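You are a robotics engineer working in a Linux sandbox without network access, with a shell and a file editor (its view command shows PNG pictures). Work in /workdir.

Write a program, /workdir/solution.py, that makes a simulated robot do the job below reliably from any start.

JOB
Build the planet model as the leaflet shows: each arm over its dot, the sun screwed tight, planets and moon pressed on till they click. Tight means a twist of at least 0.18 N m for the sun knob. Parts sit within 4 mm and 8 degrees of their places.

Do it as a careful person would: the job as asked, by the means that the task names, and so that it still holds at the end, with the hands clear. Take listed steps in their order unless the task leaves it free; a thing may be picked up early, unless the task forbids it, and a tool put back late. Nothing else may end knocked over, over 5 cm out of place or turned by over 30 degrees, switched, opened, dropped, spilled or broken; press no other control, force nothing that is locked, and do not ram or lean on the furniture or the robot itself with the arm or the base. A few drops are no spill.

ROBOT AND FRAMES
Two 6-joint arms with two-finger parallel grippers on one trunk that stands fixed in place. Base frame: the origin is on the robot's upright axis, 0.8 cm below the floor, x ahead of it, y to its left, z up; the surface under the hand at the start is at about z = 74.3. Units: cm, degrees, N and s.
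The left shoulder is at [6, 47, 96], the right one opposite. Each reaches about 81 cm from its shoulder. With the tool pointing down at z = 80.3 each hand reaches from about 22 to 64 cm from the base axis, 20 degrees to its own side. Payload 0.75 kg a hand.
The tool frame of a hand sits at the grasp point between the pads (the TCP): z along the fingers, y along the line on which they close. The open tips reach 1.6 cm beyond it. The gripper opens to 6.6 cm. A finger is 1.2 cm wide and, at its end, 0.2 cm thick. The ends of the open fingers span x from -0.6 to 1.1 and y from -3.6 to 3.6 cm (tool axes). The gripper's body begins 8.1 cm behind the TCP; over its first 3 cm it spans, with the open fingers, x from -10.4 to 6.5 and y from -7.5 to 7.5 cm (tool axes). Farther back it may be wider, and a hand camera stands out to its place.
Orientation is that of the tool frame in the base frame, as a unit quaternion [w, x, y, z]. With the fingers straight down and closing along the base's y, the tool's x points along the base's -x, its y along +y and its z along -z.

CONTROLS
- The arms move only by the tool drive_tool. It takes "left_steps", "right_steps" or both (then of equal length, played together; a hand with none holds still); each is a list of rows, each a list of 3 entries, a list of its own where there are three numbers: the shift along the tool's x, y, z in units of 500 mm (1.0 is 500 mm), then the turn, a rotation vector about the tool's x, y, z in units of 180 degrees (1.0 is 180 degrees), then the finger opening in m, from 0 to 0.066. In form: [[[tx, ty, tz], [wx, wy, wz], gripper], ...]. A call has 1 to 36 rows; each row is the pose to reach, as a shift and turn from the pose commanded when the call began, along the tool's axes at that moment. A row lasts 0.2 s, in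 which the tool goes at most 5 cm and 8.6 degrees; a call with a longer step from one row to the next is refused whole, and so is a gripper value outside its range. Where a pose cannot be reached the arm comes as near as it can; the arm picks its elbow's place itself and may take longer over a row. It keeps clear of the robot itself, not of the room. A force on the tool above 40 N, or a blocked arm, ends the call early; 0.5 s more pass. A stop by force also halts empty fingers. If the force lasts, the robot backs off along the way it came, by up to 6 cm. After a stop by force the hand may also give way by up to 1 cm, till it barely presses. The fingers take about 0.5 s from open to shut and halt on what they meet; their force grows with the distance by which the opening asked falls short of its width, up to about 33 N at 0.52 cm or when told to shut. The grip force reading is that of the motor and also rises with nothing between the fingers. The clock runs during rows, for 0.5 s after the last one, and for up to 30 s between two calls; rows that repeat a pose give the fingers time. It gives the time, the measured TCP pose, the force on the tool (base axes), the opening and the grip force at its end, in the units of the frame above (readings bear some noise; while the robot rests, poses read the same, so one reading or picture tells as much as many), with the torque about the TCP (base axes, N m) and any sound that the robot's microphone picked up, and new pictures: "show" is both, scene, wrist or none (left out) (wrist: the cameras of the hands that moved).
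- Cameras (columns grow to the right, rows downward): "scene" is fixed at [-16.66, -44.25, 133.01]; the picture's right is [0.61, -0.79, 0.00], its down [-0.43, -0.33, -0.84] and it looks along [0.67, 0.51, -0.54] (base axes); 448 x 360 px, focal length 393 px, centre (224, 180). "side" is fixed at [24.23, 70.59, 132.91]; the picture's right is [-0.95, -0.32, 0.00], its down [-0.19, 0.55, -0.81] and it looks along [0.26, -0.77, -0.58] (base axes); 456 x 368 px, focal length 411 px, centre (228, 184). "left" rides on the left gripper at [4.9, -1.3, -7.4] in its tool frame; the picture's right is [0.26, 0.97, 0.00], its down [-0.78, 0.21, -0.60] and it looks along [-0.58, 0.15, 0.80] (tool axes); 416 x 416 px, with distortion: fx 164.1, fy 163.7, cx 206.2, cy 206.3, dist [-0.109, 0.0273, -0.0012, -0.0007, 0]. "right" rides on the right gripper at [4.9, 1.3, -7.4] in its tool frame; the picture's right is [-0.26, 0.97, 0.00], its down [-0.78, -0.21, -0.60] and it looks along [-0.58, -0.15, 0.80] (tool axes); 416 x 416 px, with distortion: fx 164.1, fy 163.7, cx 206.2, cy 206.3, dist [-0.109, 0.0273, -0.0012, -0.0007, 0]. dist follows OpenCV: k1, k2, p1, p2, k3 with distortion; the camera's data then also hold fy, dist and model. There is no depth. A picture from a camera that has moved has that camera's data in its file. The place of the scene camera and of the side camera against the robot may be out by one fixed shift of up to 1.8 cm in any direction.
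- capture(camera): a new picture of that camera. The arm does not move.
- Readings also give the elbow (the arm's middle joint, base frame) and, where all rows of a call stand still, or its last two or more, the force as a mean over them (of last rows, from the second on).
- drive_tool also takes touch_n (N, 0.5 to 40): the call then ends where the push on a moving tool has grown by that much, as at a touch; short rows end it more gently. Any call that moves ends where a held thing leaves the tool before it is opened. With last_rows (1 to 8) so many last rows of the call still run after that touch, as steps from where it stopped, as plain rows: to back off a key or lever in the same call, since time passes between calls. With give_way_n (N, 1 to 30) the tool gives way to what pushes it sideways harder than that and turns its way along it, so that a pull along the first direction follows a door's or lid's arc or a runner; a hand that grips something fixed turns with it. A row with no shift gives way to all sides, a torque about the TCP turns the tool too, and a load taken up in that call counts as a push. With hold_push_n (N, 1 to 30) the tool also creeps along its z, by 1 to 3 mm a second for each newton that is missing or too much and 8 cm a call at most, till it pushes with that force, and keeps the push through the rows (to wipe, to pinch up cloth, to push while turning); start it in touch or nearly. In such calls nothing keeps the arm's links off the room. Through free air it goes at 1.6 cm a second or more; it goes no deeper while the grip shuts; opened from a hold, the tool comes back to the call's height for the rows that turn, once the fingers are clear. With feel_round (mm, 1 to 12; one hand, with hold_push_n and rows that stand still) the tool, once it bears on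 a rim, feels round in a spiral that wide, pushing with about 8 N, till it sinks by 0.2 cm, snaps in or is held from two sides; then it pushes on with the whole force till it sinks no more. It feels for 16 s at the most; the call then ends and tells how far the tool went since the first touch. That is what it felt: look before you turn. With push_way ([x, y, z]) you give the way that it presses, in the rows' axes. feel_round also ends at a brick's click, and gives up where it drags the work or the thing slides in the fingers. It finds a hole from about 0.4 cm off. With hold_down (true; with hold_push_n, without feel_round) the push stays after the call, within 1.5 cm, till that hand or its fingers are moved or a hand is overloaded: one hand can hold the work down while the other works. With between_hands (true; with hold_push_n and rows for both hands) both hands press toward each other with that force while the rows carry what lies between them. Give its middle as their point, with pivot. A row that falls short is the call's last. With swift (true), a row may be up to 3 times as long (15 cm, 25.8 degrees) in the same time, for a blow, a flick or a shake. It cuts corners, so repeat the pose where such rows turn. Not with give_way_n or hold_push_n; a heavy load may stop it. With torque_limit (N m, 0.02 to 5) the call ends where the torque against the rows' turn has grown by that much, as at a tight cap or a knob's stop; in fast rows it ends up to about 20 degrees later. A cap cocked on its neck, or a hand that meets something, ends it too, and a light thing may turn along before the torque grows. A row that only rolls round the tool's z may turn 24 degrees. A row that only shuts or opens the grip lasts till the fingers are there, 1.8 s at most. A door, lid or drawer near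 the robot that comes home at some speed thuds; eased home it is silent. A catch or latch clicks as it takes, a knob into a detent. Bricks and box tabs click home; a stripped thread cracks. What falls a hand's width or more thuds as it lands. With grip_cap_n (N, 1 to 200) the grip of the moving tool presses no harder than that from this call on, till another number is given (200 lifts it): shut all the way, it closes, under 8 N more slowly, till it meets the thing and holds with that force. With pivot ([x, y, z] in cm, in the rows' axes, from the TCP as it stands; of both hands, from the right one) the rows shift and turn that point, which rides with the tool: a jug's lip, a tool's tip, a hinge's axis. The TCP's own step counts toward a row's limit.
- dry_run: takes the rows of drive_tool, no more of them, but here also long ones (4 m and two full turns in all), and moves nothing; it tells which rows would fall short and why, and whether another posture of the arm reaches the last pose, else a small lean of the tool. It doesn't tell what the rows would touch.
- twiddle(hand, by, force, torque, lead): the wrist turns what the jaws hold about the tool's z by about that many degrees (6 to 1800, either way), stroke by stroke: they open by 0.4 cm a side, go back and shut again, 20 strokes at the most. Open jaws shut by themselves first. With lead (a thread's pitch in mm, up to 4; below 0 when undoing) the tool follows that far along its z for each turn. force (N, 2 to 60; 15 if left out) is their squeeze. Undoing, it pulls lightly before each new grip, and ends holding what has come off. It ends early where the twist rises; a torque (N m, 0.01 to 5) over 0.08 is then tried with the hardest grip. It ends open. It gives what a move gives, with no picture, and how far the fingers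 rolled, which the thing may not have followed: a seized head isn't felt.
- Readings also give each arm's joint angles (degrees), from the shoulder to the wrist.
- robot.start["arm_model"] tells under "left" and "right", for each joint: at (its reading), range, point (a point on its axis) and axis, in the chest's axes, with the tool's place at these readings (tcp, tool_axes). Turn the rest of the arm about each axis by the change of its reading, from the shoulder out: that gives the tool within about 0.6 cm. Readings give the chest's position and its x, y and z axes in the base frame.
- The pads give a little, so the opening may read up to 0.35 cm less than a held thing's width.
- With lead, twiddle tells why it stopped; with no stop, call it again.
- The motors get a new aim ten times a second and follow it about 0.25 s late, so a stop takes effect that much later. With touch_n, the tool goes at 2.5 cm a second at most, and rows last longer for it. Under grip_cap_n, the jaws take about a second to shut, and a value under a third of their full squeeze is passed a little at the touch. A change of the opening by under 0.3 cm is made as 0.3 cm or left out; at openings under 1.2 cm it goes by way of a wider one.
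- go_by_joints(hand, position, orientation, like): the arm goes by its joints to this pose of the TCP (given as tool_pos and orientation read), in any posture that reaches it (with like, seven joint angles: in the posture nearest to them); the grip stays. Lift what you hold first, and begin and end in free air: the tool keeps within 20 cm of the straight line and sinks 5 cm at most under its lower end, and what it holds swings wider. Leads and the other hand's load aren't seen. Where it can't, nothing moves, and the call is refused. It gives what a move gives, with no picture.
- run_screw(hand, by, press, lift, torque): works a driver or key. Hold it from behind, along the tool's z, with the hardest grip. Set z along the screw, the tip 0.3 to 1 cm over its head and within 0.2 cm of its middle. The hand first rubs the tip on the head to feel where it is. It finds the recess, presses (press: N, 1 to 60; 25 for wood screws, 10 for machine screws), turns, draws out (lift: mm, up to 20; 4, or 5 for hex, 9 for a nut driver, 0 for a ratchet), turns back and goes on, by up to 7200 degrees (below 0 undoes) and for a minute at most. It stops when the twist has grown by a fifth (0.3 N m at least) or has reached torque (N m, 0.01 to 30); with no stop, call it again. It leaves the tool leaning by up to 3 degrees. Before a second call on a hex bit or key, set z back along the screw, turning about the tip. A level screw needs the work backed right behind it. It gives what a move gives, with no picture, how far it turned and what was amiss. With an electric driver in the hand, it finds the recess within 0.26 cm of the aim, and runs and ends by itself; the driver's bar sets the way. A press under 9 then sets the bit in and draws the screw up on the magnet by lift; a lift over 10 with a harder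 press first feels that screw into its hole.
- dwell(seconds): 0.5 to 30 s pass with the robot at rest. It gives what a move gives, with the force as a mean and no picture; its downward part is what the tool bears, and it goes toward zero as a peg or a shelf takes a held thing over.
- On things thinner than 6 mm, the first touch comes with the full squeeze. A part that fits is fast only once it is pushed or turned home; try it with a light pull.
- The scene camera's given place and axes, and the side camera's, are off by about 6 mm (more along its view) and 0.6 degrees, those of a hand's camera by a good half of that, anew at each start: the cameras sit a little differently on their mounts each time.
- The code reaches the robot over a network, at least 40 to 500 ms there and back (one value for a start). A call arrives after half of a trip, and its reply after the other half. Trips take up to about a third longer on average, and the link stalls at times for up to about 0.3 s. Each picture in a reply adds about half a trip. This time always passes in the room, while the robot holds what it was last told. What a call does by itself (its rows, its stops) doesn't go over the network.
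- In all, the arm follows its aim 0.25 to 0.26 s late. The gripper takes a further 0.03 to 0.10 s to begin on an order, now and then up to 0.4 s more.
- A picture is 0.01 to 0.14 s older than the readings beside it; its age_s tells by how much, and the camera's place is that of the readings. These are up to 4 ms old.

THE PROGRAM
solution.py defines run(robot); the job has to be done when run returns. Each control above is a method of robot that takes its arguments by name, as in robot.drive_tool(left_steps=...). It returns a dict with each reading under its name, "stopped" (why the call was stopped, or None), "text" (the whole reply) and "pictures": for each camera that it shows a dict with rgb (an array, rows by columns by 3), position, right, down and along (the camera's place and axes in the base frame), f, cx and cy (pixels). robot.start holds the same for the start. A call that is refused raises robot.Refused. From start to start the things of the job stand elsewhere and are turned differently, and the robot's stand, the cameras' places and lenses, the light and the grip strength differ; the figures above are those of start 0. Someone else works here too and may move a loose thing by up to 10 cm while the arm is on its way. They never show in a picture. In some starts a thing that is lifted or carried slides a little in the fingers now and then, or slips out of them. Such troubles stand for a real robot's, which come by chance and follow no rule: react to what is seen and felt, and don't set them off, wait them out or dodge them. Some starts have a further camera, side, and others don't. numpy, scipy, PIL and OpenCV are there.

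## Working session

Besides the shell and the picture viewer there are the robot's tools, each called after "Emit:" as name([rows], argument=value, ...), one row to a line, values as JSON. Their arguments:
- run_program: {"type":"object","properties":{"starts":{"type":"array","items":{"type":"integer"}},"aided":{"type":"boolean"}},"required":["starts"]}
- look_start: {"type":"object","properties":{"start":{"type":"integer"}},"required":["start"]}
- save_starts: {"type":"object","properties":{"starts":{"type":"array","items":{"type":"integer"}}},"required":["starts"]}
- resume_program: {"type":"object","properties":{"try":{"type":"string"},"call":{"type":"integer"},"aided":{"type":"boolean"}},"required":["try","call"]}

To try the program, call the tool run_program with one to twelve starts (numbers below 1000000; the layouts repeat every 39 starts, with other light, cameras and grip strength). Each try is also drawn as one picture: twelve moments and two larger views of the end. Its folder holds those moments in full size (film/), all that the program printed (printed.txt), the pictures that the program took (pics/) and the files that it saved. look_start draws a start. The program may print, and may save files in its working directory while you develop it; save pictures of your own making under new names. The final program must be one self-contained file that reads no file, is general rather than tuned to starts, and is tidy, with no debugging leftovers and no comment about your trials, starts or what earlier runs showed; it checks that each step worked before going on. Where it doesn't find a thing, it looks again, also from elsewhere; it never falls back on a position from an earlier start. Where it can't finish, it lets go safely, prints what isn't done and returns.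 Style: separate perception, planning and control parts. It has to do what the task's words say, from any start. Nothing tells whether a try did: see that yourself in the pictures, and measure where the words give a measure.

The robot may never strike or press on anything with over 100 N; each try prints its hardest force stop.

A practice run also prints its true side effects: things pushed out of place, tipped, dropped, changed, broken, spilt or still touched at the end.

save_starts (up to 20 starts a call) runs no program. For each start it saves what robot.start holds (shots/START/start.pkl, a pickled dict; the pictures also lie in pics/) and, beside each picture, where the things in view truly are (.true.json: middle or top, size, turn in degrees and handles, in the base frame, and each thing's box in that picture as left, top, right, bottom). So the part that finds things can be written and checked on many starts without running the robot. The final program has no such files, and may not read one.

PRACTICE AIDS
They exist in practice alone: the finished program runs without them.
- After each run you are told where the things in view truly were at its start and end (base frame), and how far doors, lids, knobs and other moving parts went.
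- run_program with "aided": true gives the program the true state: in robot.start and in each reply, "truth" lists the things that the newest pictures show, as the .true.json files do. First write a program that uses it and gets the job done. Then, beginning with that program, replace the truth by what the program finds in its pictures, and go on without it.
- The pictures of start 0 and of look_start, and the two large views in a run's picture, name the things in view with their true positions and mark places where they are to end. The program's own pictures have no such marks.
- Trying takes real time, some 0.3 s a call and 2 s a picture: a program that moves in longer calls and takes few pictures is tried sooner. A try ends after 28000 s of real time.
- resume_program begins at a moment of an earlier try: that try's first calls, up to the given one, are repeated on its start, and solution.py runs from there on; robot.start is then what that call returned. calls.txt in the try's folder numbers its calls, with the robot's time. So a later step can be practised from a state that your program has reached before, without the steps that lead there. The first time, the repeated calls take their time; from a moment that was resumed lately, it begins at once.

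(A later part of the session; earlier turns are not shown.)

```bash
cd /workdir; cmp solution.py bak/final_b.py && echo same; wc solution.py src/*.py; ls; ls -d tries/* runs/* 2>/dev/null | tail -20
```

```text
same
  2213  13785 113055 solution.py
    26    144    877 src/a_head.py
   148    644   5490 src/b_geom.py
   199   1384   9875 src/c_kit.py
   341   2163  17151 src/d_view.py
   347   2533  19556 src/e_find.py
   502   3609  28558 src/f_plan.py
   189    991   9624 src/g_hand.py
   146    854   7821 src/h_watch.py
   342   1724  16670 src/i_build.py
  4453  27831 228677 total
__pycache__
bak
dev
dg.sh
mk.sh
pics
pr.sh
rs.sh
runs
sb.sh
shots
solution.py
src
start0
tmp
tools.py
runs/058_start328
runs/058_start329
runs/058_start330
runs/058_start331
runs/059_start322
runs/060_start322
runs/061_start322
runs/062_start322
runs/063_start332
runs/063_start333
runs/063_start334
runs/063_start335
runs/063_start336
runs/063_start337
runs/063_start338
runs/063_start339
runs/063_start340
runs/063_start341
runs/063_start342
runs/063_start343
```

```bash
cd /workdir; cat src/i_build.py
```

```text
# ======================================================================================
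# Control: building
# ======================================================================================

class Builder(Surveyor):
    """Carries out the leaflet's steps, one part after the other."""

    @staticmethod
    def follow_part(part, views, spread):
        """Bring a part's pose up to date from new pictures."""
        frame = track(part, part.pose, views, spread)
        if frame is None:
            part.lose()
            raise Setback(f"the {part} is not where it was")
        D('  fit', views[-1].index, views[-1].located, difference(frame, part.pose)) #D
        part.pose = frame

    def pick(self, part, move):
        """Go down to a part, watching it all the way, grip it and lift it."""
        hand, views, rise = move.hand, [], self.planner.rise(part, move.source)
        part.pose = move.source
        self.reach(hand, shifted(part.pose @ move.grasp, Z * rise), part.opening)
        for height in (rise, 3.5, 1.2):
            hand.settle(shifted(part.pose @ move.grasp, Z * height), 0.2)
            views.append(self.look(hand))
            self.follow_part(part, views, spread_of(0.3, 0.03, 1.0 if part.kind == "arm" else 0.01, 3))
        hand.settle(part.pose @ move.grasp, 0.06)
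        D('  at', difference(hand.tool, part.pose @ move.grasp), hand.force) #D
        hand.set_opening(0)
        D('  closed', hand.width, difference(hand.tool, part.pose @ move.grasp)) #D
        jostled = length(difference(hand.tool, part.pose @ move.grasp)[:2]) > 0.4
        hand.load, hand.hold, hand.clicked = part, squared(part, inverse(hand.tool) @ part.pose), False
        hand.glide(shifted(hand.tool, Z * rise))
        self.check_hold(hand)
        if jostled:
            raise Setback(f"a finger met something beside the {part}")

    def check_hold(self, hand):
        """See how the part lies in the fingers now, for it may have slid."""
        part, view = hand.load, self.look(hand)
        if not hand.gripping:
            raise Setback(f"the {part} is not in the fingers")
        tool = view.pose @ inverse(hand.mount)
        part.pose = track_load(part, tool @ hand.hold, view, likely_turns(part, hand.hold, hand.width))
        D('  hold', view.index, view.located, difference(part.pose, tool @ hand.hold), hand.width, TR(part)) #D
        slip, hand.hold = difference(part.pose, tool @ hand.hold), inverse(tool) @ part.pose
        if length(slip[3:]) > 15:
            raise Setback(f"the {part} has turned in the fingers")

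    @staticmethod
    def release(hand, rise):
        """Open the fingers and take the hand straight up."""
        part = hand.load
        part.pose = hand.tool @ hand.hold
        hand.move_fingers(part.opening)
        D('  opened', difference(hand.tool @ hand.hold, part.pose)[:3]) #D
        hand.load = None
        hand.glide(shifted(hand.tool, Z * rise))

    def set_down(self, part, move):
        """Put the held part down, so that it can be taken in another way."""
        hand = move.hand
        self.reach(hand, shifted(move.target, 6 * Z) @ inverse(hand.hold))
        for height in (5, 0.6):
            hand.settle(shifted(move.target, Z * height) @ inverse(hand.hold), 0.2)
            self.check_hold(hand)
        hand.glide(shifted(move.target, -0.25 * Z) @ inverse(hand.hold), 0.3, learn=0)
        hand.let_up()
        self.release(hand, 6)
        part.pose[2, 3] = move.target[2, 3]
        self.look(hand) #D
        D('  put', TR(part)) #D

    def slide_down(self, hand, tool_at, bottom):
        """Lower the held part over the post. Where it catches, it is eased up, shifted a
        little and pushed a little harder."""
        height, catches, caught = POST_TOP + 0.3, [], False
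        while height > bottom:
            aside = 1.6 * np.r_[next_probe(catches, hand.sight), 0]
            if height > POST_SHOULDER or caught:
                self.check_hold(hand)
                hand.settle(shifted(tool_at(height), aside), tries=6 if height > POST_TOP else 2)
            height = max(height - 1.4, bottom)
            hand.glide(shifted(tool_at(height), aside), 0.4, learn=0, push=-1.8 * len(catches) * caught * Z)
            D('  down %.1f' % (height - bottom), len(catches), difference(hand.tool @ hand.hold, tool_at(height) @ hand.hold), hand.force) #D
            lag = hand.tool[2, 3] - tool_at(height)[2, 3]
            if caught := lag > 0.7:
                height, catches = height + lag + 0.5, catches + [aside[:2] / 1.6]
            if len(catches) > 8:
                raise Setback(f"the {hand.load} does not go down the post")

    def thread(self, part, move):
        """Leave the held arm or collar on the post."""
        hand, dial, seat, bottom = move.hand, self.scene.dial, move.target, move.target[2, 3] - part.foot

        def tool_at(height):
            return pose(np.r_[dial.pose[:2, 3], height + part.foot], seat[:3, :3]) @ inverse(hand.hold)

        self.reach(hand, tool_at(POST_TOP + 2))
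        self.check_hold(hand)
        seat = self.scene.seat(part, seat)  # If the dial turns from here on, it only yields to the hub.
        hand.settle(tool_at(POST_TOP + 0.4))
        self.slide_down(hand, tool_at, bottom)
        hand.glide(tool_at(bottom), 0.4, learn=0, push=-7 * Z)
        D('  home', difference(hand.tool @ hand.hold, self.scene.seat(part, move.target)), hand.force) #D
        if length(difference(hand.tool, tool_at(bottom))[:2]) > 0.7:
            raise Setback(f"the {part} is beside the post")
        hand.let_up()
        self.release(hand, POST_TOP + 2 - bottom)
        part.pose, part.fitted = self.scene.seat(part, seat), True
        self.follow_part(part, [self.look(hand)], spread_of(0.1, 0.1, 1, 2))
        self.check_seat(part)
        D('  end', TR(part), TR(dial), dial.pose[:2, 3]) #D

    def check_seat(self, part):
        """Accept an arm or the collar that is seen on the post if it is well down and over its dot."""
        seat = self.scene.seat(part)
        miss = difference(part.pose, seat)
        aligned = part.kind == "collar" or abs(miss[5]) < 8
        part.fitted = part.fast = aligned and length(miss[:2]) < 0.4 and miss[2] < 0.6
        if part.fast:
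            part.pose = seat

    def engage(self, hand, rest):
        """Feel for the pin with light touches, till the held part sinks over it to the pose rest()."""
        def tool_at(offset):
            return shifted(rest(), offset) @ inverse(hand.hold)

        def miss():
            return difference(hand.tool @ hand.hold, rest())[:3]

        hand.settle(tool_at(1.1 * Z), 0.15)
        touches = []
        for _ in range(6):
            self.check_hold(hand)
            above = hand.dipped(hand.posture(tool_at(np.r_[next_probe(touches, hand.sight), 0.55])), -0.35)
            hand.settle(hand.calibration.tool(above), 0.07, 8)
            _a = miss() #D
            hand.dip(miss()[2])
            _b = miss() #D
            hand.bear_down(3)
            touches.append(miss()[:2])
            _c = miss() #D
            if -0.4 < miss()[2] < 0.35:
                hand.glide(tool_at(np.r_[touches[-1] / 2, -0.05]), learn=0, push=-4 * Z)
            D('  peck', len(touches), _a, _b, _c, miss()) #D
            sunk = hand.clicked or (length(miss()[:2]) < 0.33 and -0.35 < miss()[2] < 0.24)
            if sunk and (hand.let_up() or hand.clicked):
                return
            hand.dip(miss()[2] - 1.1)
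        raise Setback(f"the {hand.load} does not go over its pin")

    def start_screw(self, knob, move):
        """Set the held knob on the tip of the post."""
        hand, seat = move.hand, partial(self.scene.seat, knob, move.target)
        self.reach(hand, shifted(seat(), 3.5 * Z) @ inverse(hand.hold))
        self.engage(hand, lambda: shifted(seat(), Z * THREAD_LENGTH))
        self.release(hand, 4)
        knob.fitted = True

    def tighten(self, knob):
        """Turn the knob clockwise, stroke by stroke, until the twist stops the hand.

        It counts as tight only when a fresh, slow stroke is stopped at once.
        """
        dial, seat = self.scene.dial, self.scene.seat(knob)[:3, 3]
        knob.depth = 0.2
        hand, grasp, angles = self.planner.sweep(knob)

        def knob_at(angle):
            return pose(np.r_[dial.pose[:2, 3], knob.pose[2, 3]], turn(Z * angle))

        def circle_round(bearings, grip, **manner):
            hand.follow([hand.posture(knob_at(angle) @ grip) for angle in bearings], **manner)

        middle = len(angles) // 2
        self.reach(hand, shifted(knob_at(angles[middle]) @ grasp, 4 * Z), knob.opening)
        self.look(hand)
        hand.settle(knob_at(angles[middle]) @ grasp, 0.2)
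        circle_round(angles[middle::-1], grasp)
        for turned in range(0, 10 * 360, angles[0] - angles[-1]):
            self.look(hand)
            hand.settle(knob_at(angles[0]) @ grasp, 0.12, 3)
            hand.set_opening(0)
            if hand.width < knob.radius:
                knob.lose()
                raise Setback(f"the {knob} is not on the post")
            grip = inverse(knob_at(angles[0])) @ hand.tool
            slow = np.linspace(angles[0], angles[4], 10)[1:]
            push = np.r_[np.clip(4 * (seat - dial.pose[:3, 3])[:2], -3, 3), -2.5]
            for bearings in [angles[1:]] if turned else [slow, angles[5:]]:
                try:
                    circle_round(bearings, grip, learn=0, push=push, torque_limit=0.22)
                except Setback as stop:
                    D('  turned', turned, bearings is slow, hand.reply[hand.side + '_torque'], TR(knob), TR(dial)) #D
                    knob.fast = bearings is slow and "torque" in str(stop)
                    hand.set_opening(knob.opening)
                    return self.recover()
            knob.pose[2, 3] = max(knob.pose[2, 3] - SCREW_PITCH * (angles[0] - angles[-1]) / 360, seat[2])
            hand.set_opening(knob.opening)
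            circle_round(angles[-2::-1], grasp)
        raise Setback(f"the {knob} does not get tight")

    def set_on_pin(self, ball, move):
        """Find the held ball's pin and leave the ball on it."""
        hand, scene, views = move.hand, self.scene, []
        seat = scene.seat(ball, move.target)
        above = shifted(seat, 4.5 * Z) @ inverse(hand.hold)
        for tool in self.planner.peeks(hand, above, seat[:3, 3] - Z * ball.foot):
            self.reach(hand, tool)
            views.append(self.look(hand))
        pin = find_pin(scene.arm_of(ball).pose, scene.pin_offset(ball), views)
        if pin is None:
            raise Setback(f"the pin for the {ball} is not to be seen")
        seat[:3, 3] = pin[:3, 3] + Z * ball.foot
        hand.glide(above)
        self.engage(hand, lambda: shifted(seat, Z * CLICK_TRAVEL))
        self.release(hand, 4)
        ball.pose, ball.fitted, ball.fast = seat, True, hand.clicked

    def press(self, ball):
        """Press straight down on the ball with the fingertips, harder each time, till it clicks."""
        hand, tool = self.planner.touch(ball)
        touch, hand.clicked = inverse(ball.pose) @ tool, False
        self.reach(hand, shifted(tool, 3 * Z), ball.opening)
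        self.follow_part(ball, [self.look(hand)], spread_of(0.1, 0.03, 0.01, 0.01))
        hand.set_opening(TIP_GAP)
        try:
            for force in (13, 17, 21, 25):
                hand.settle(shifted(ball.pose @ touch, 0.7 * Z), 0.1)
                hand.dip(difference(hand.tool, ball.pose @ touch)[2] - 0.1)
                for share in (0.2, 1):
                    hand.bear_down(share * force)
                    D('  push %.0f' % (share * force), difference(hand.tool, ball.pose @ touch), hand.force, hand.width) #D
                    if length(difference(hand.tool, ball.pose @ touch)[:3]) > 0.8 and not hand.clicked:
                        ball.lose()
                        raise Setback(f"the fingertips do not meet the {ball}")
                hand.dip(-0.8)
                if hand.clicked:
                    return hand.glide(shifted(hand.tool, 3.5 * Z))
            raise Setback(f"the {ball} does not click")
        finally:
            ball.fast = hand.clicked

    def lift_clear(self, hand):
        """Take a hand straight up, little by little; it lets go of what does not come along."""
        start = hand.tool
        for _ in range(20):
            level, load = hand.tool[2, 3], hand.load
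            higher = hand.calibration.joints(shifted(start, Z * (level + 1.5 - start[2, 3])))
            strained, stretched = self.planner.strain(hand, higher) == np.inf, hand.joints[2] < 45
            if level > POST_TOP + 6 or (strained and not stretched):
                return
            hand.follow([hand.dipped(hand.joints, -1.5) if strained else higher], learn=0)
            stuck = hand.tool[2, 3] < level + 0.5 and hand.force[2] < -9
            if stuck and load is None:
                hand.set_opening(min(hand.width + 0.4, OPEN))
            elif stuck:
                self.release(hand, 0)
                load.lose()
        raise Setback(f"the {hand.side} hand does not come free")

    def recover(self):
        """After a setback, take note of what was dropped and bring the hands clear."""
        if not all(hand.in_step for hand in self.hands):
            for hand in self.hands:  # A stop sets the commanded poses of both arms to the measured ones.
                hand.command, hand.in_step = hand.joints, False
        for hand in self.hands:
            if hand.load is not None and not hand.gripping:
                hand.load.pose = hand.tool @ hand.hold
                hand.load.lose()
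                hand.load = None
            self.lift_clear(hand)
            if not hand.in_step:
                hand.jump(hand.idle_command(hand.joints))

    def advance(self, part, troubled):
        """Take the next step that a part needs."""
        loose = part.pose is not None and not part.fitted and all(hand.load is None for hand in self.hands)
        if loose and (troubled or part.kind != "arm" or tilt(part.pose) > LEVEL):
            self.inspect(part)
        if part.pose is None:
            self.search(part)
        if part.pose is None:
            raise Blocked(f"the {part} is nowhere to be seen")
        if part.fitted:
            return {"knob": self.tighten, "ball": self.press}.get(part.kind, self.check_seat)(part)
        move, final = self.planner.next_move(part)
        D(part, move.hand.side, 'lean %.0f yb %.0f cost %.1f' % (np.degrees(np.arcsin(move.grasp[2, 0])), bearing(move.grasp[:, 1]), move.cost), EFFORTS.index(self.planner.effort), final, move.hand.reply['clock']) #D
        if move.hand.load is None:
            self.pick(part, move)
        steps = {"arm": self.thread, "collar": self.thread, "knob": self.start_screw, "ball": self.set_on_pin}
        return (steps[part.kind] if final else self.set_down)(part, move)

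    def fit(self, part):
        """Bring a part to its seat and make it fast, trying again after setbacks."""
        troubled, patience = False, 10
        for _ in range(24):
            try:
                if troubled:
                    self.recover()
                if part.fast or patience <= 0:
                    return
                self.advance(part, troubled)
                troubled = False
            except Setback as setback:
                print(f"Setback: {setback}")
                SAVE(self, f'{part.name}{part.kind}{_}') #D
                troubled, patience = True, patience - (3 if isinstance(setback, Blocked) else 1)

    def build(self):
        """Fit the parts in their order. Only a ball can be left out without barring the rest."""
        self.survey()
        for part in self.scene.parts:
            SAVE(self, part.name + part.kind) #D
            self.fit(part)
            if not part.fast:
                if part.kind != "ball":
                    return
                self.stand_clear()

    def stand_clear(self):
        """Put down what is still held and park both hands."""
        self.recover()
        for hand in self.hands:
            if hand.load is not None:
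                self.set_down(hand.load, self.planner.way_down(hand))
        for hand in self.hands:
            self.make_room(hand)


def run(robot):
    builder = Builder(robot)
    for stage in (builder.build, builder.stand_clear):
        try:
            stage()
        except Setback as setback:
            print(f"Stopped: {setback}")
    undone = [str(part) for part in builder.scene.parts if not part.fast]
    print("Not done: " + ", ".join(undone) if undone else "The planet model is built.")
```

```bash
cd /workdir; cat src/g_hand.py src/h_watch.py
```

```text
# ======================================================================================
# Control: one hand
# ======================================================================================

class Hand:
    """Drives one arm in joint space, making up for the sag and the friction of its joints."""

    FRICTION = np.array([0.2, 0.15, 0.2, 0.15, 0.12, 0.25])
    LOAD_FRICTION = np.array([0, 0.07, 0.05, 0, 0, 0])
    LEAST_STEP = np.array([0.035, 0.06, 0.08, 0.12, 0.1, 0.3])
    SAG = np.array([0, -0.16, -0.16, 0, 0, 0])
    COMPLIANCE = np.array([0.28, 0.28, 0.28, 1.0, 1.0, 2.0])

    def __init__(self, robot, side, stand):
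        self.robot, self.side = robot, side
        self.sign, self.clicked = 1 if side == "left" else -1, False
        self.linkage = Linkage(robot.start["arm_model"][side], np.round(robot.start["chest position"], 1))
        self.calibration = Calibration(self.linkage, stand)
        self.read(robot.start)
        self.command, self.opening = self.joints, self.width
        self.mount = inverse(self.linkage.forward(self.joints)) @ View(robot.start["pictures"][side]).pose
        self.slack = np.array([-self.FRICTION, self.FRICTION])
        self.home = self.linkage.solve(pose([34, self.sign * 42, 106], aim(180, 0)))
        self.in_step, self.load, self.hold = False, None, None

    def read(self, reply):
        def reading(name):
            return reply[f"{self.side}_{name}"]

        self.reply, self.width, self.force = reply, reading("width"), np.array(reading("wrist_force"))
        self.clicked |= any(sound in str(reply.get("heard")) for sound in ("snap", "click"))
        if reply.get("heard") or reply.get("stopped"): D('  !!', reply.get("heard"), reply.get("stopped")) #D
        rounded = np.delete(reading("joint angles"), 2) * self.linkage.signs
        pivots, axes, tool = self.linkage.chain(rounded)
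        slopes = np.radians(np.cross(axes, tool[:3, 3] - pivots))
        miss = reading("tool_pos") - tool[:3, 3]
        self.joints = rounded + slopes @ np.linalg.solve(slopes.T @ slopes + 0.06 * np.eye(3), miss)

    @property
    def tool(self):
        """The gripper's true pose on the mat."""
        return self.calibration.tool(self.joints)

    @property
    def sight(self):
        """The direction in which the camera sees the load."""
        return unit(difference(self.tool @ self.hold, self.tool @ self.mount)[:3])

    @property
    def gripping(self):
        """Whether the fingers stand as wide as the load is."""
        return self.load is not None and self.width > (0.2 if by_cup(self.hold) else 1.7 * self.load.radius - 0.25)

    def posture(self, tool):
        joints = self.calibration.joints(tool)
        if joints is None:
            raise Setback(f"a place is out of the {self.side} hand's reach")
        return joints

    def order(self, control, **arguments):
        """Make a call that moves this arm; a stop or a refusal is a setback."""
        try:
            self.read(getattr(self.robot, control)(**arguments))
        except self.robot.Refused as refusal:
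            raise Setback(f"refused: {refusal}") from None
        short = any(words in self.reply["text"] for words in ("out of reach", "approached as far as"))
        if self.reply["stopped"] or short:
            self.command, self.in_step = self.joints, False
            raise Setback(self.reply["stopped"] or f"the {self.side} arm fell short")

    def jump(self, joints):
        """Go to joints by an absolute order, after which the commanded pose is known."""
        goal = self.linkage.forward(joints)
        self.order("go_by_joints", hand=self.side, position=goal[:3, 3].tolist(),
                   orientation=np.roll(Rotation.from_matrix(goal[:3, :3]).as_quat(), 1).tolist(),
                   like=np.insert(joints * self.linkage.signs, 2, 0).tolist())
        self.command, self.in_step = joints, True

    def send(self, commands, **options):
        """Play joint commands, one a row."""
        commands = self.eased(commands)
        for first in range(0, len(commands), 36):
            batch = commands[first:first + 36]
            origin = inverse(self.linkage.forward(self.command))
            steps = [origin @ self.linkage.forward(command) for command in batch]
            rows = [[(step[:3, 3] / 50).tolist(), (turn_vector(step[:3, :3]) / 180).tolist(),
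                     min(float(self.opening) / 100, 0.066)] for step in steps]
            self.order("drive_tool", **{f"{self.side}_steps": rows}, **options)
            self.command = batch[-1]

    def idle_command(self, joints):
        """The command at which the joints rest here without straining against friction."""
        return joints + self.SAG * self.linkage.weight(joints) + self.slack.mean(0)

    def follow(self, path, pace=4.0, learn=0.25, push=(0, 0, 0), **options):
        """Run through a path of joint values, at most pace cm a row, exerting the force push.

        In free air, learn is the share of the final miss that is put down to friction.
        """
        points = [self.joints]
        for goal in path:
            start = points[-1]
            marks = [self.linkage.forward(joints) for joints in np.linspace(start, goal, 7)]
            steps = np.array([difference(b, a) for a, b in zip(marks, marks[1:])])
            rows = max(6 * length(steps[:, :3]).max() / pace, 0.82 * length(steps[:, 3:]).max(),
                       np.abs(goal - start).max() / 10)
            points += list(np.linspace(start, goal, int(rows) + 2)[1:])
        points = [joints + self.COMPLIANCE * self.linkage.torques(joints, push) for joints in points]
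        rest, commands = self.joints, []
        for joints in points[1:]:
            ways = np.sign(joints - rest) * (np.abs(joints - rest) > self.LEAST_STEP)
            rest = np.where(ways, joints, rest)
            friction = (self.slack[1] - self.slack[0]) / 2 + self.LOAD_FRICTION * np.abs(self.linkage.weight(rest))
            commands.append(self.idle_command(rest) + ways * np.maximum(friction, 0.01))
        self.send(commands, **options)
        if learn and length(difference(self.calibration.tool(rest), self.tool)[:3]) > 0.9: D('  !! lag', difference(self.calibration.tool(rest), self.tool)[:3], len(commands)) #D
        if learn and length(difference(self.calibration.tool(rest), self.tool)[:3]) > 2.2:
            raise Setback(f"something holds the {self.side} hand back")
        self.slack = np.clip(self.slack + learn * np.clip(rest - self.joints, -0.7, 0.7) * [ways < 0, ways > 0], -2, 2)

    def glide(self, tool, pace=1.0, **manner):
        """Take the gripper to a pose on a straight line."""
        start = self.tool
        step = difference(tool, start)
        shares = np.linspace(0, 1, int(max(length(step[:3]) / pace, length(step[3:]) / 4)) + 2)[1:]
        path = [self.posture(nudged(start, share * step)) for share in shares]
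        if np.abs(np.diff([self.joints] + path, axis=0)).max() > 60:
            raise Setback(f"the {self.side} hand cannot go straight there")
        self.follow(path, 1.2 * pace, **manner)

    def settle(self, tool, tolerance=0.07, tries=6):
        """Glide to a pose through free air, and correct what friction leaves over."""
        for _ in range(tries):
            miss = difference(tool, self.tool)
            if length(miss * [1, 1, 0.3, 0.03, 0.03, 0.03]) < tolerance:
                break
            self.glide(tool)

    def dipped(self, joints, depth):
        """The joints after the shoulder alone has lowered the gripper, which it does very straight."""
        return joints + [0, np.degrees(depth / self.linkage.torques(joints, -100 * Z)[1]), 0, 0, 0, 0]

    def dip(self, depth):
        self.follow([self.dipped(self.joints, depth)], learn=0)

    def pressing(self, joints, force):
        """The command that presses straight down from these joints: the shoulder drives,
        while the other joints are braced and stay stuck."""
        return self.idle_command(self.dipped(joints, 0.6)) + self.COMPLIANCE * self.linkage.torques(joints, -force * Z)

    def bear_down(self, force):
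        self.send([self.pressing(self.joints, share * force) for share in (0.25, 0.5, 0.75, 1)])

    def let_up(self):
        """End a push, and tell whether the gripper has stayed down."""
        joints, level = self.joints, self.tool[2, 3]
        for force in (0, 0.7, 1.4, 2.1):
            self.send([self.pressing(joints, force)] * 2)
            D('  let up', force, difference(self.tool, self.calibration.tool(joints))[:3]) #D
            if self.tool[2, 3] < level + 0.18:
                return True
        return False

    def eased(self, commands):
        """The commands, with rows put in where a step would be too long for one row."""
        result = [self.command]
        for command in commands:
            step = difference(self.linkage.forward(command), self.linkage.forward(result[-1]))
            rows = int(max(length(step[:3]) / 4.5, length(step[3:]) / 7.5)) + 1
            result += list(np.linspace(result[-1], command, rows + 1)[1:])
        return result[1:]

    def move_fingers(self, opening):
        self.opening = opening
        self.send([self.command] * 2)

    def set_opening(self, opening):
        """Let the joints rest, then move the fingers."""
        self.send([self.idle_command(self.joints)])
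        self.move_fingers(opening)

    def remount(self, mount):
        self.calibration.reseat(self.mount, mount)
        self.mount = mount

    def picture(self):
        return View(self.robot.capture(camera=self.side)["pictures"][self.side])



# ======================================================================================
# Control: looking round
# ======================================================================================

class Surveyor:
    """Takes the hands' cameras about and keeps the scene up to date."""

    STAND = pose([-50, 0, -74.3])  # Roughly the robot's base, from the middle of the work.
    # Places of the left hand from the dial's middle, with heading and lean; the right mirrors them.
    TOUR = [((-10, 6, 20), 100, -10), ((-6, 12, 24), 180, 0), ((0, 18, 19), 70, -10), ((-10, 20, 18), 225, 0),
            ((-8, 24, 20), 180, 0), ((-4, 26, 20), 135, 0), ((0, 30, 19), 90, 0), ((3, 30, 18), 270, 0),
            ((-19, 28, 22), 200, 0), ((-20, 10, 24), 130, 0), ((-18, 20, 22), 80, 0)]

    def __init__(self, robot):
        self.robot, self.scene = robot, Scene()
        self.hands = [Hand(robot, side, self.STAND) for side in ("left", "right")]
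        self.planner = Planner(self.scene, self.hands)

    def look(self, hand):
        """A new picture; where it shows enough printed lines, they calibrate the arm."""
        view, dial = hand.picture(), self.scene.dial
        view.pose, spread = hand.calibration.predict(hand.joints, hand.mount)
        fix = locate(view, spread, None if dial.pose is None else dial.pose[:2, 3])
        view.located = fix is not None
        view.mask_gripper(view.pose @ inverse(hand.mount), hand.width)
        if view.located:
            hand.calibration.correct(hand.joints, hand.mount, view.pose, fix.information)
            self.scene.clutter = weeded(self.scene.clutter, view)
            if fix.centre is not None:
                yaw = find_dial_yaw(fix.centre, [view], 0 if dial.pose is None else bearing(dial.pose[:3, 0]))
                self.scene.move_dial(pose(np.r_[fix.centre, 0], turn(Z * yaw)))
        return view

    def tour(self, hand):
        """Pictures of the hand's half of the table, from above all that stands on it."""
        views = []
        for place, heading, lean in self.TOUR:
            middle = np.zeros(3) if self.scene.dial.pose is None else self.scene.dial.pose[:3, 3]
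            tool = pose(middle + np.multiply(place, [1, hand.sign, 1]), aim(heading * hand.sign, lean))
            while (joints := hand.calibration.joints(tool)) is None or joints[2] < 30:
                tool = shifted(tool, [-1, hand.sign, 0])
            hand.follow([joints])
            views.append(self.look(hand))
        hand.follow([hand.home])
        return views

    def survey(self):
        """Calibrate both hands and find the dial, the leaflet, the mat and the parts."""
        scene, views = self.scene, []
        for hand in self.hands:
            hand.jump(hand.home)
        for hand in self.hands:
            seen = self.tour(hand)
            mean = View(dict(self.robot.start["pictures"][hand.side], rgb=np.mean([v.rgb for v in seen], 0)))
            mean.pose = hand.mount
            hand.remount(fit_mount(mean, hand.width))
            for view in seen:
                view.mask_gripper(view.pose @ inverse(hand.mount), hand.width)
            views += [view for view in seen if view.located]
        if scene.dial.pose is None:
            raise Setback("the dial was not found")
        centre = scene.dial.pose[:2, 3]
        yaw = find_dial_yaw(centre, best_views(views, np.r_[centre, 0]))
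        if yaw is None:
            raise Setback("the dots on the dial were not found")
        scene.move_dial(pose(np.r_[centre, 0], turn(Z * yaw)))
        mosaic = Mosaic(views, centre + [-30, -44], centre + [36, 44])
        scene.leaflet.pose, scene.mat = find_leaflet(scene.leaflet, mosaic), find_mat(mosaic)
        for part, frame in find_parts(scene, mosaic).items():
            part.pose = frame
        scene.clutter = find_clutter(scene, mosaic)
        for part in scene.parts:
            if part.pose is None:
                self.search(part)

    def views_of(self, point, elevations, nearest):
        """Pictures of a point from different sides, taken by the nearer hand."""
        hand = min(self.hands, key=lambda hand: length(apply(hand.calibration.base(), hand.linkage.shoulder) - point))
        views = []
        self.make_room(hand)
        for elevation in elevations:
            joints = self.planner.viewpoint(hand, point, (elevation, elevation - 12), nearest * 1.2 ** np.arange(5),
                                            [unit(point - view.position) for view in views])
            if joints is not None:
                self.travel(hand, joints, OPEN)
                views.append(self.look(hand))
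        return views

    def inspect(self, part):
        """Look closely at how a part stands or lies; it is lost if it is not there."""
        views = self.views_of(part.pose[:3, 3], [88, 55, 55, 55], 11.5)
        if not views:
            return part.lose()
        located = [view for view in views if view.located]
        trusted = located if len(located) > 1 else views
        frame = track(part, fit_any_way(part, part.pose, trusted), trusted, spread_of(0.3, 0.3, 0.01, 0.01))
        D('  inspect', part, frame is not None and (difference(frame, part.pose), frame[2, 3], tilt(frame)), [view.index for view in views], len(located), TR(part)) #D
        if frame is None:
            return part.lose()
        part.pose = grounded(part, find_axis(part, frame, views) if part.round else frame)

    def search(self, part):
        """Look for a part where it last was, in its seat or on the table, then all over the table."""
        scene, seat, last = self.scene, self.scene.seat, part.last_place
        spots = [scene.dial.pose[:2, 3] + shift for shift in product((12, -12), (-30, 30, -11, 11))]
        if last is not None:
            spots = sorted(spots + [last[:2]], key=lambda spot: length(spot - last[:2]))
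            if last[2] > POST_FOOT and length(seat(part)[:2, 3] - last[:2]) < 4:
                views = self.views_of(seat(part)[:3, 3], [60] * 3, 14)
                part.pose = track(part, seat(part), views, spread_of(0.2, 0.3, 1, 3))
                part.fitted = part.pose is not None
                D('  on seat?', part.fitted and difference(part.pose, seat(part)), TR(part)) #D
        mirages = []
        while spots and part.pose is None:
            spot = spots.pop(0)
            views = [view for view in self.views_of(np.r_[spot, DIAL_TOP], [72] * 4, 16) if view.located]
            mosaic = Mosaic(views, spot - 17, spot + 17)
            while views and (found := find_parts(scene, mosaic, True, mirages)):
                for missing, frame in found.items():
                    missing.pose = frame
                    D('  found', missing, frame[:3, 3], last, 'tilt %.0f' % tilt(frame), TR(missing), [view.index for view in views]) #D
                    self.inspect(missing)
                    if missing.pose is None:
                        mirages.append([*frame[:3, 3], 1])

    def make_room(self, hand):
        """Park the other hand."""
        for other in self.hands:
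            if other is not hand and other.load is None and np.abs(other.joints - other.home)[:3].max() > 5:
                other.follow(sum(self.planner.route(other, np.r_[other.home[:5], other.joints[5]]), []))

    def travel(self, hand, joints, opening=None):
        """Take a hand to joints through free air, and its fingers to an opening on the way."""
        self.make_room(hand)
        first, last = self.planner.route(hand, joints, opening)
        if opening in (None, hand.opening):
            return hand.follow(first + last)
        if first:
            hand.follow(first)
        hand.set_opening(opening)
        hand.follow(last)

    def reach(self, hand, tool, opening=None):
        self.travel(hand, hand.posture(tool), opening)
```

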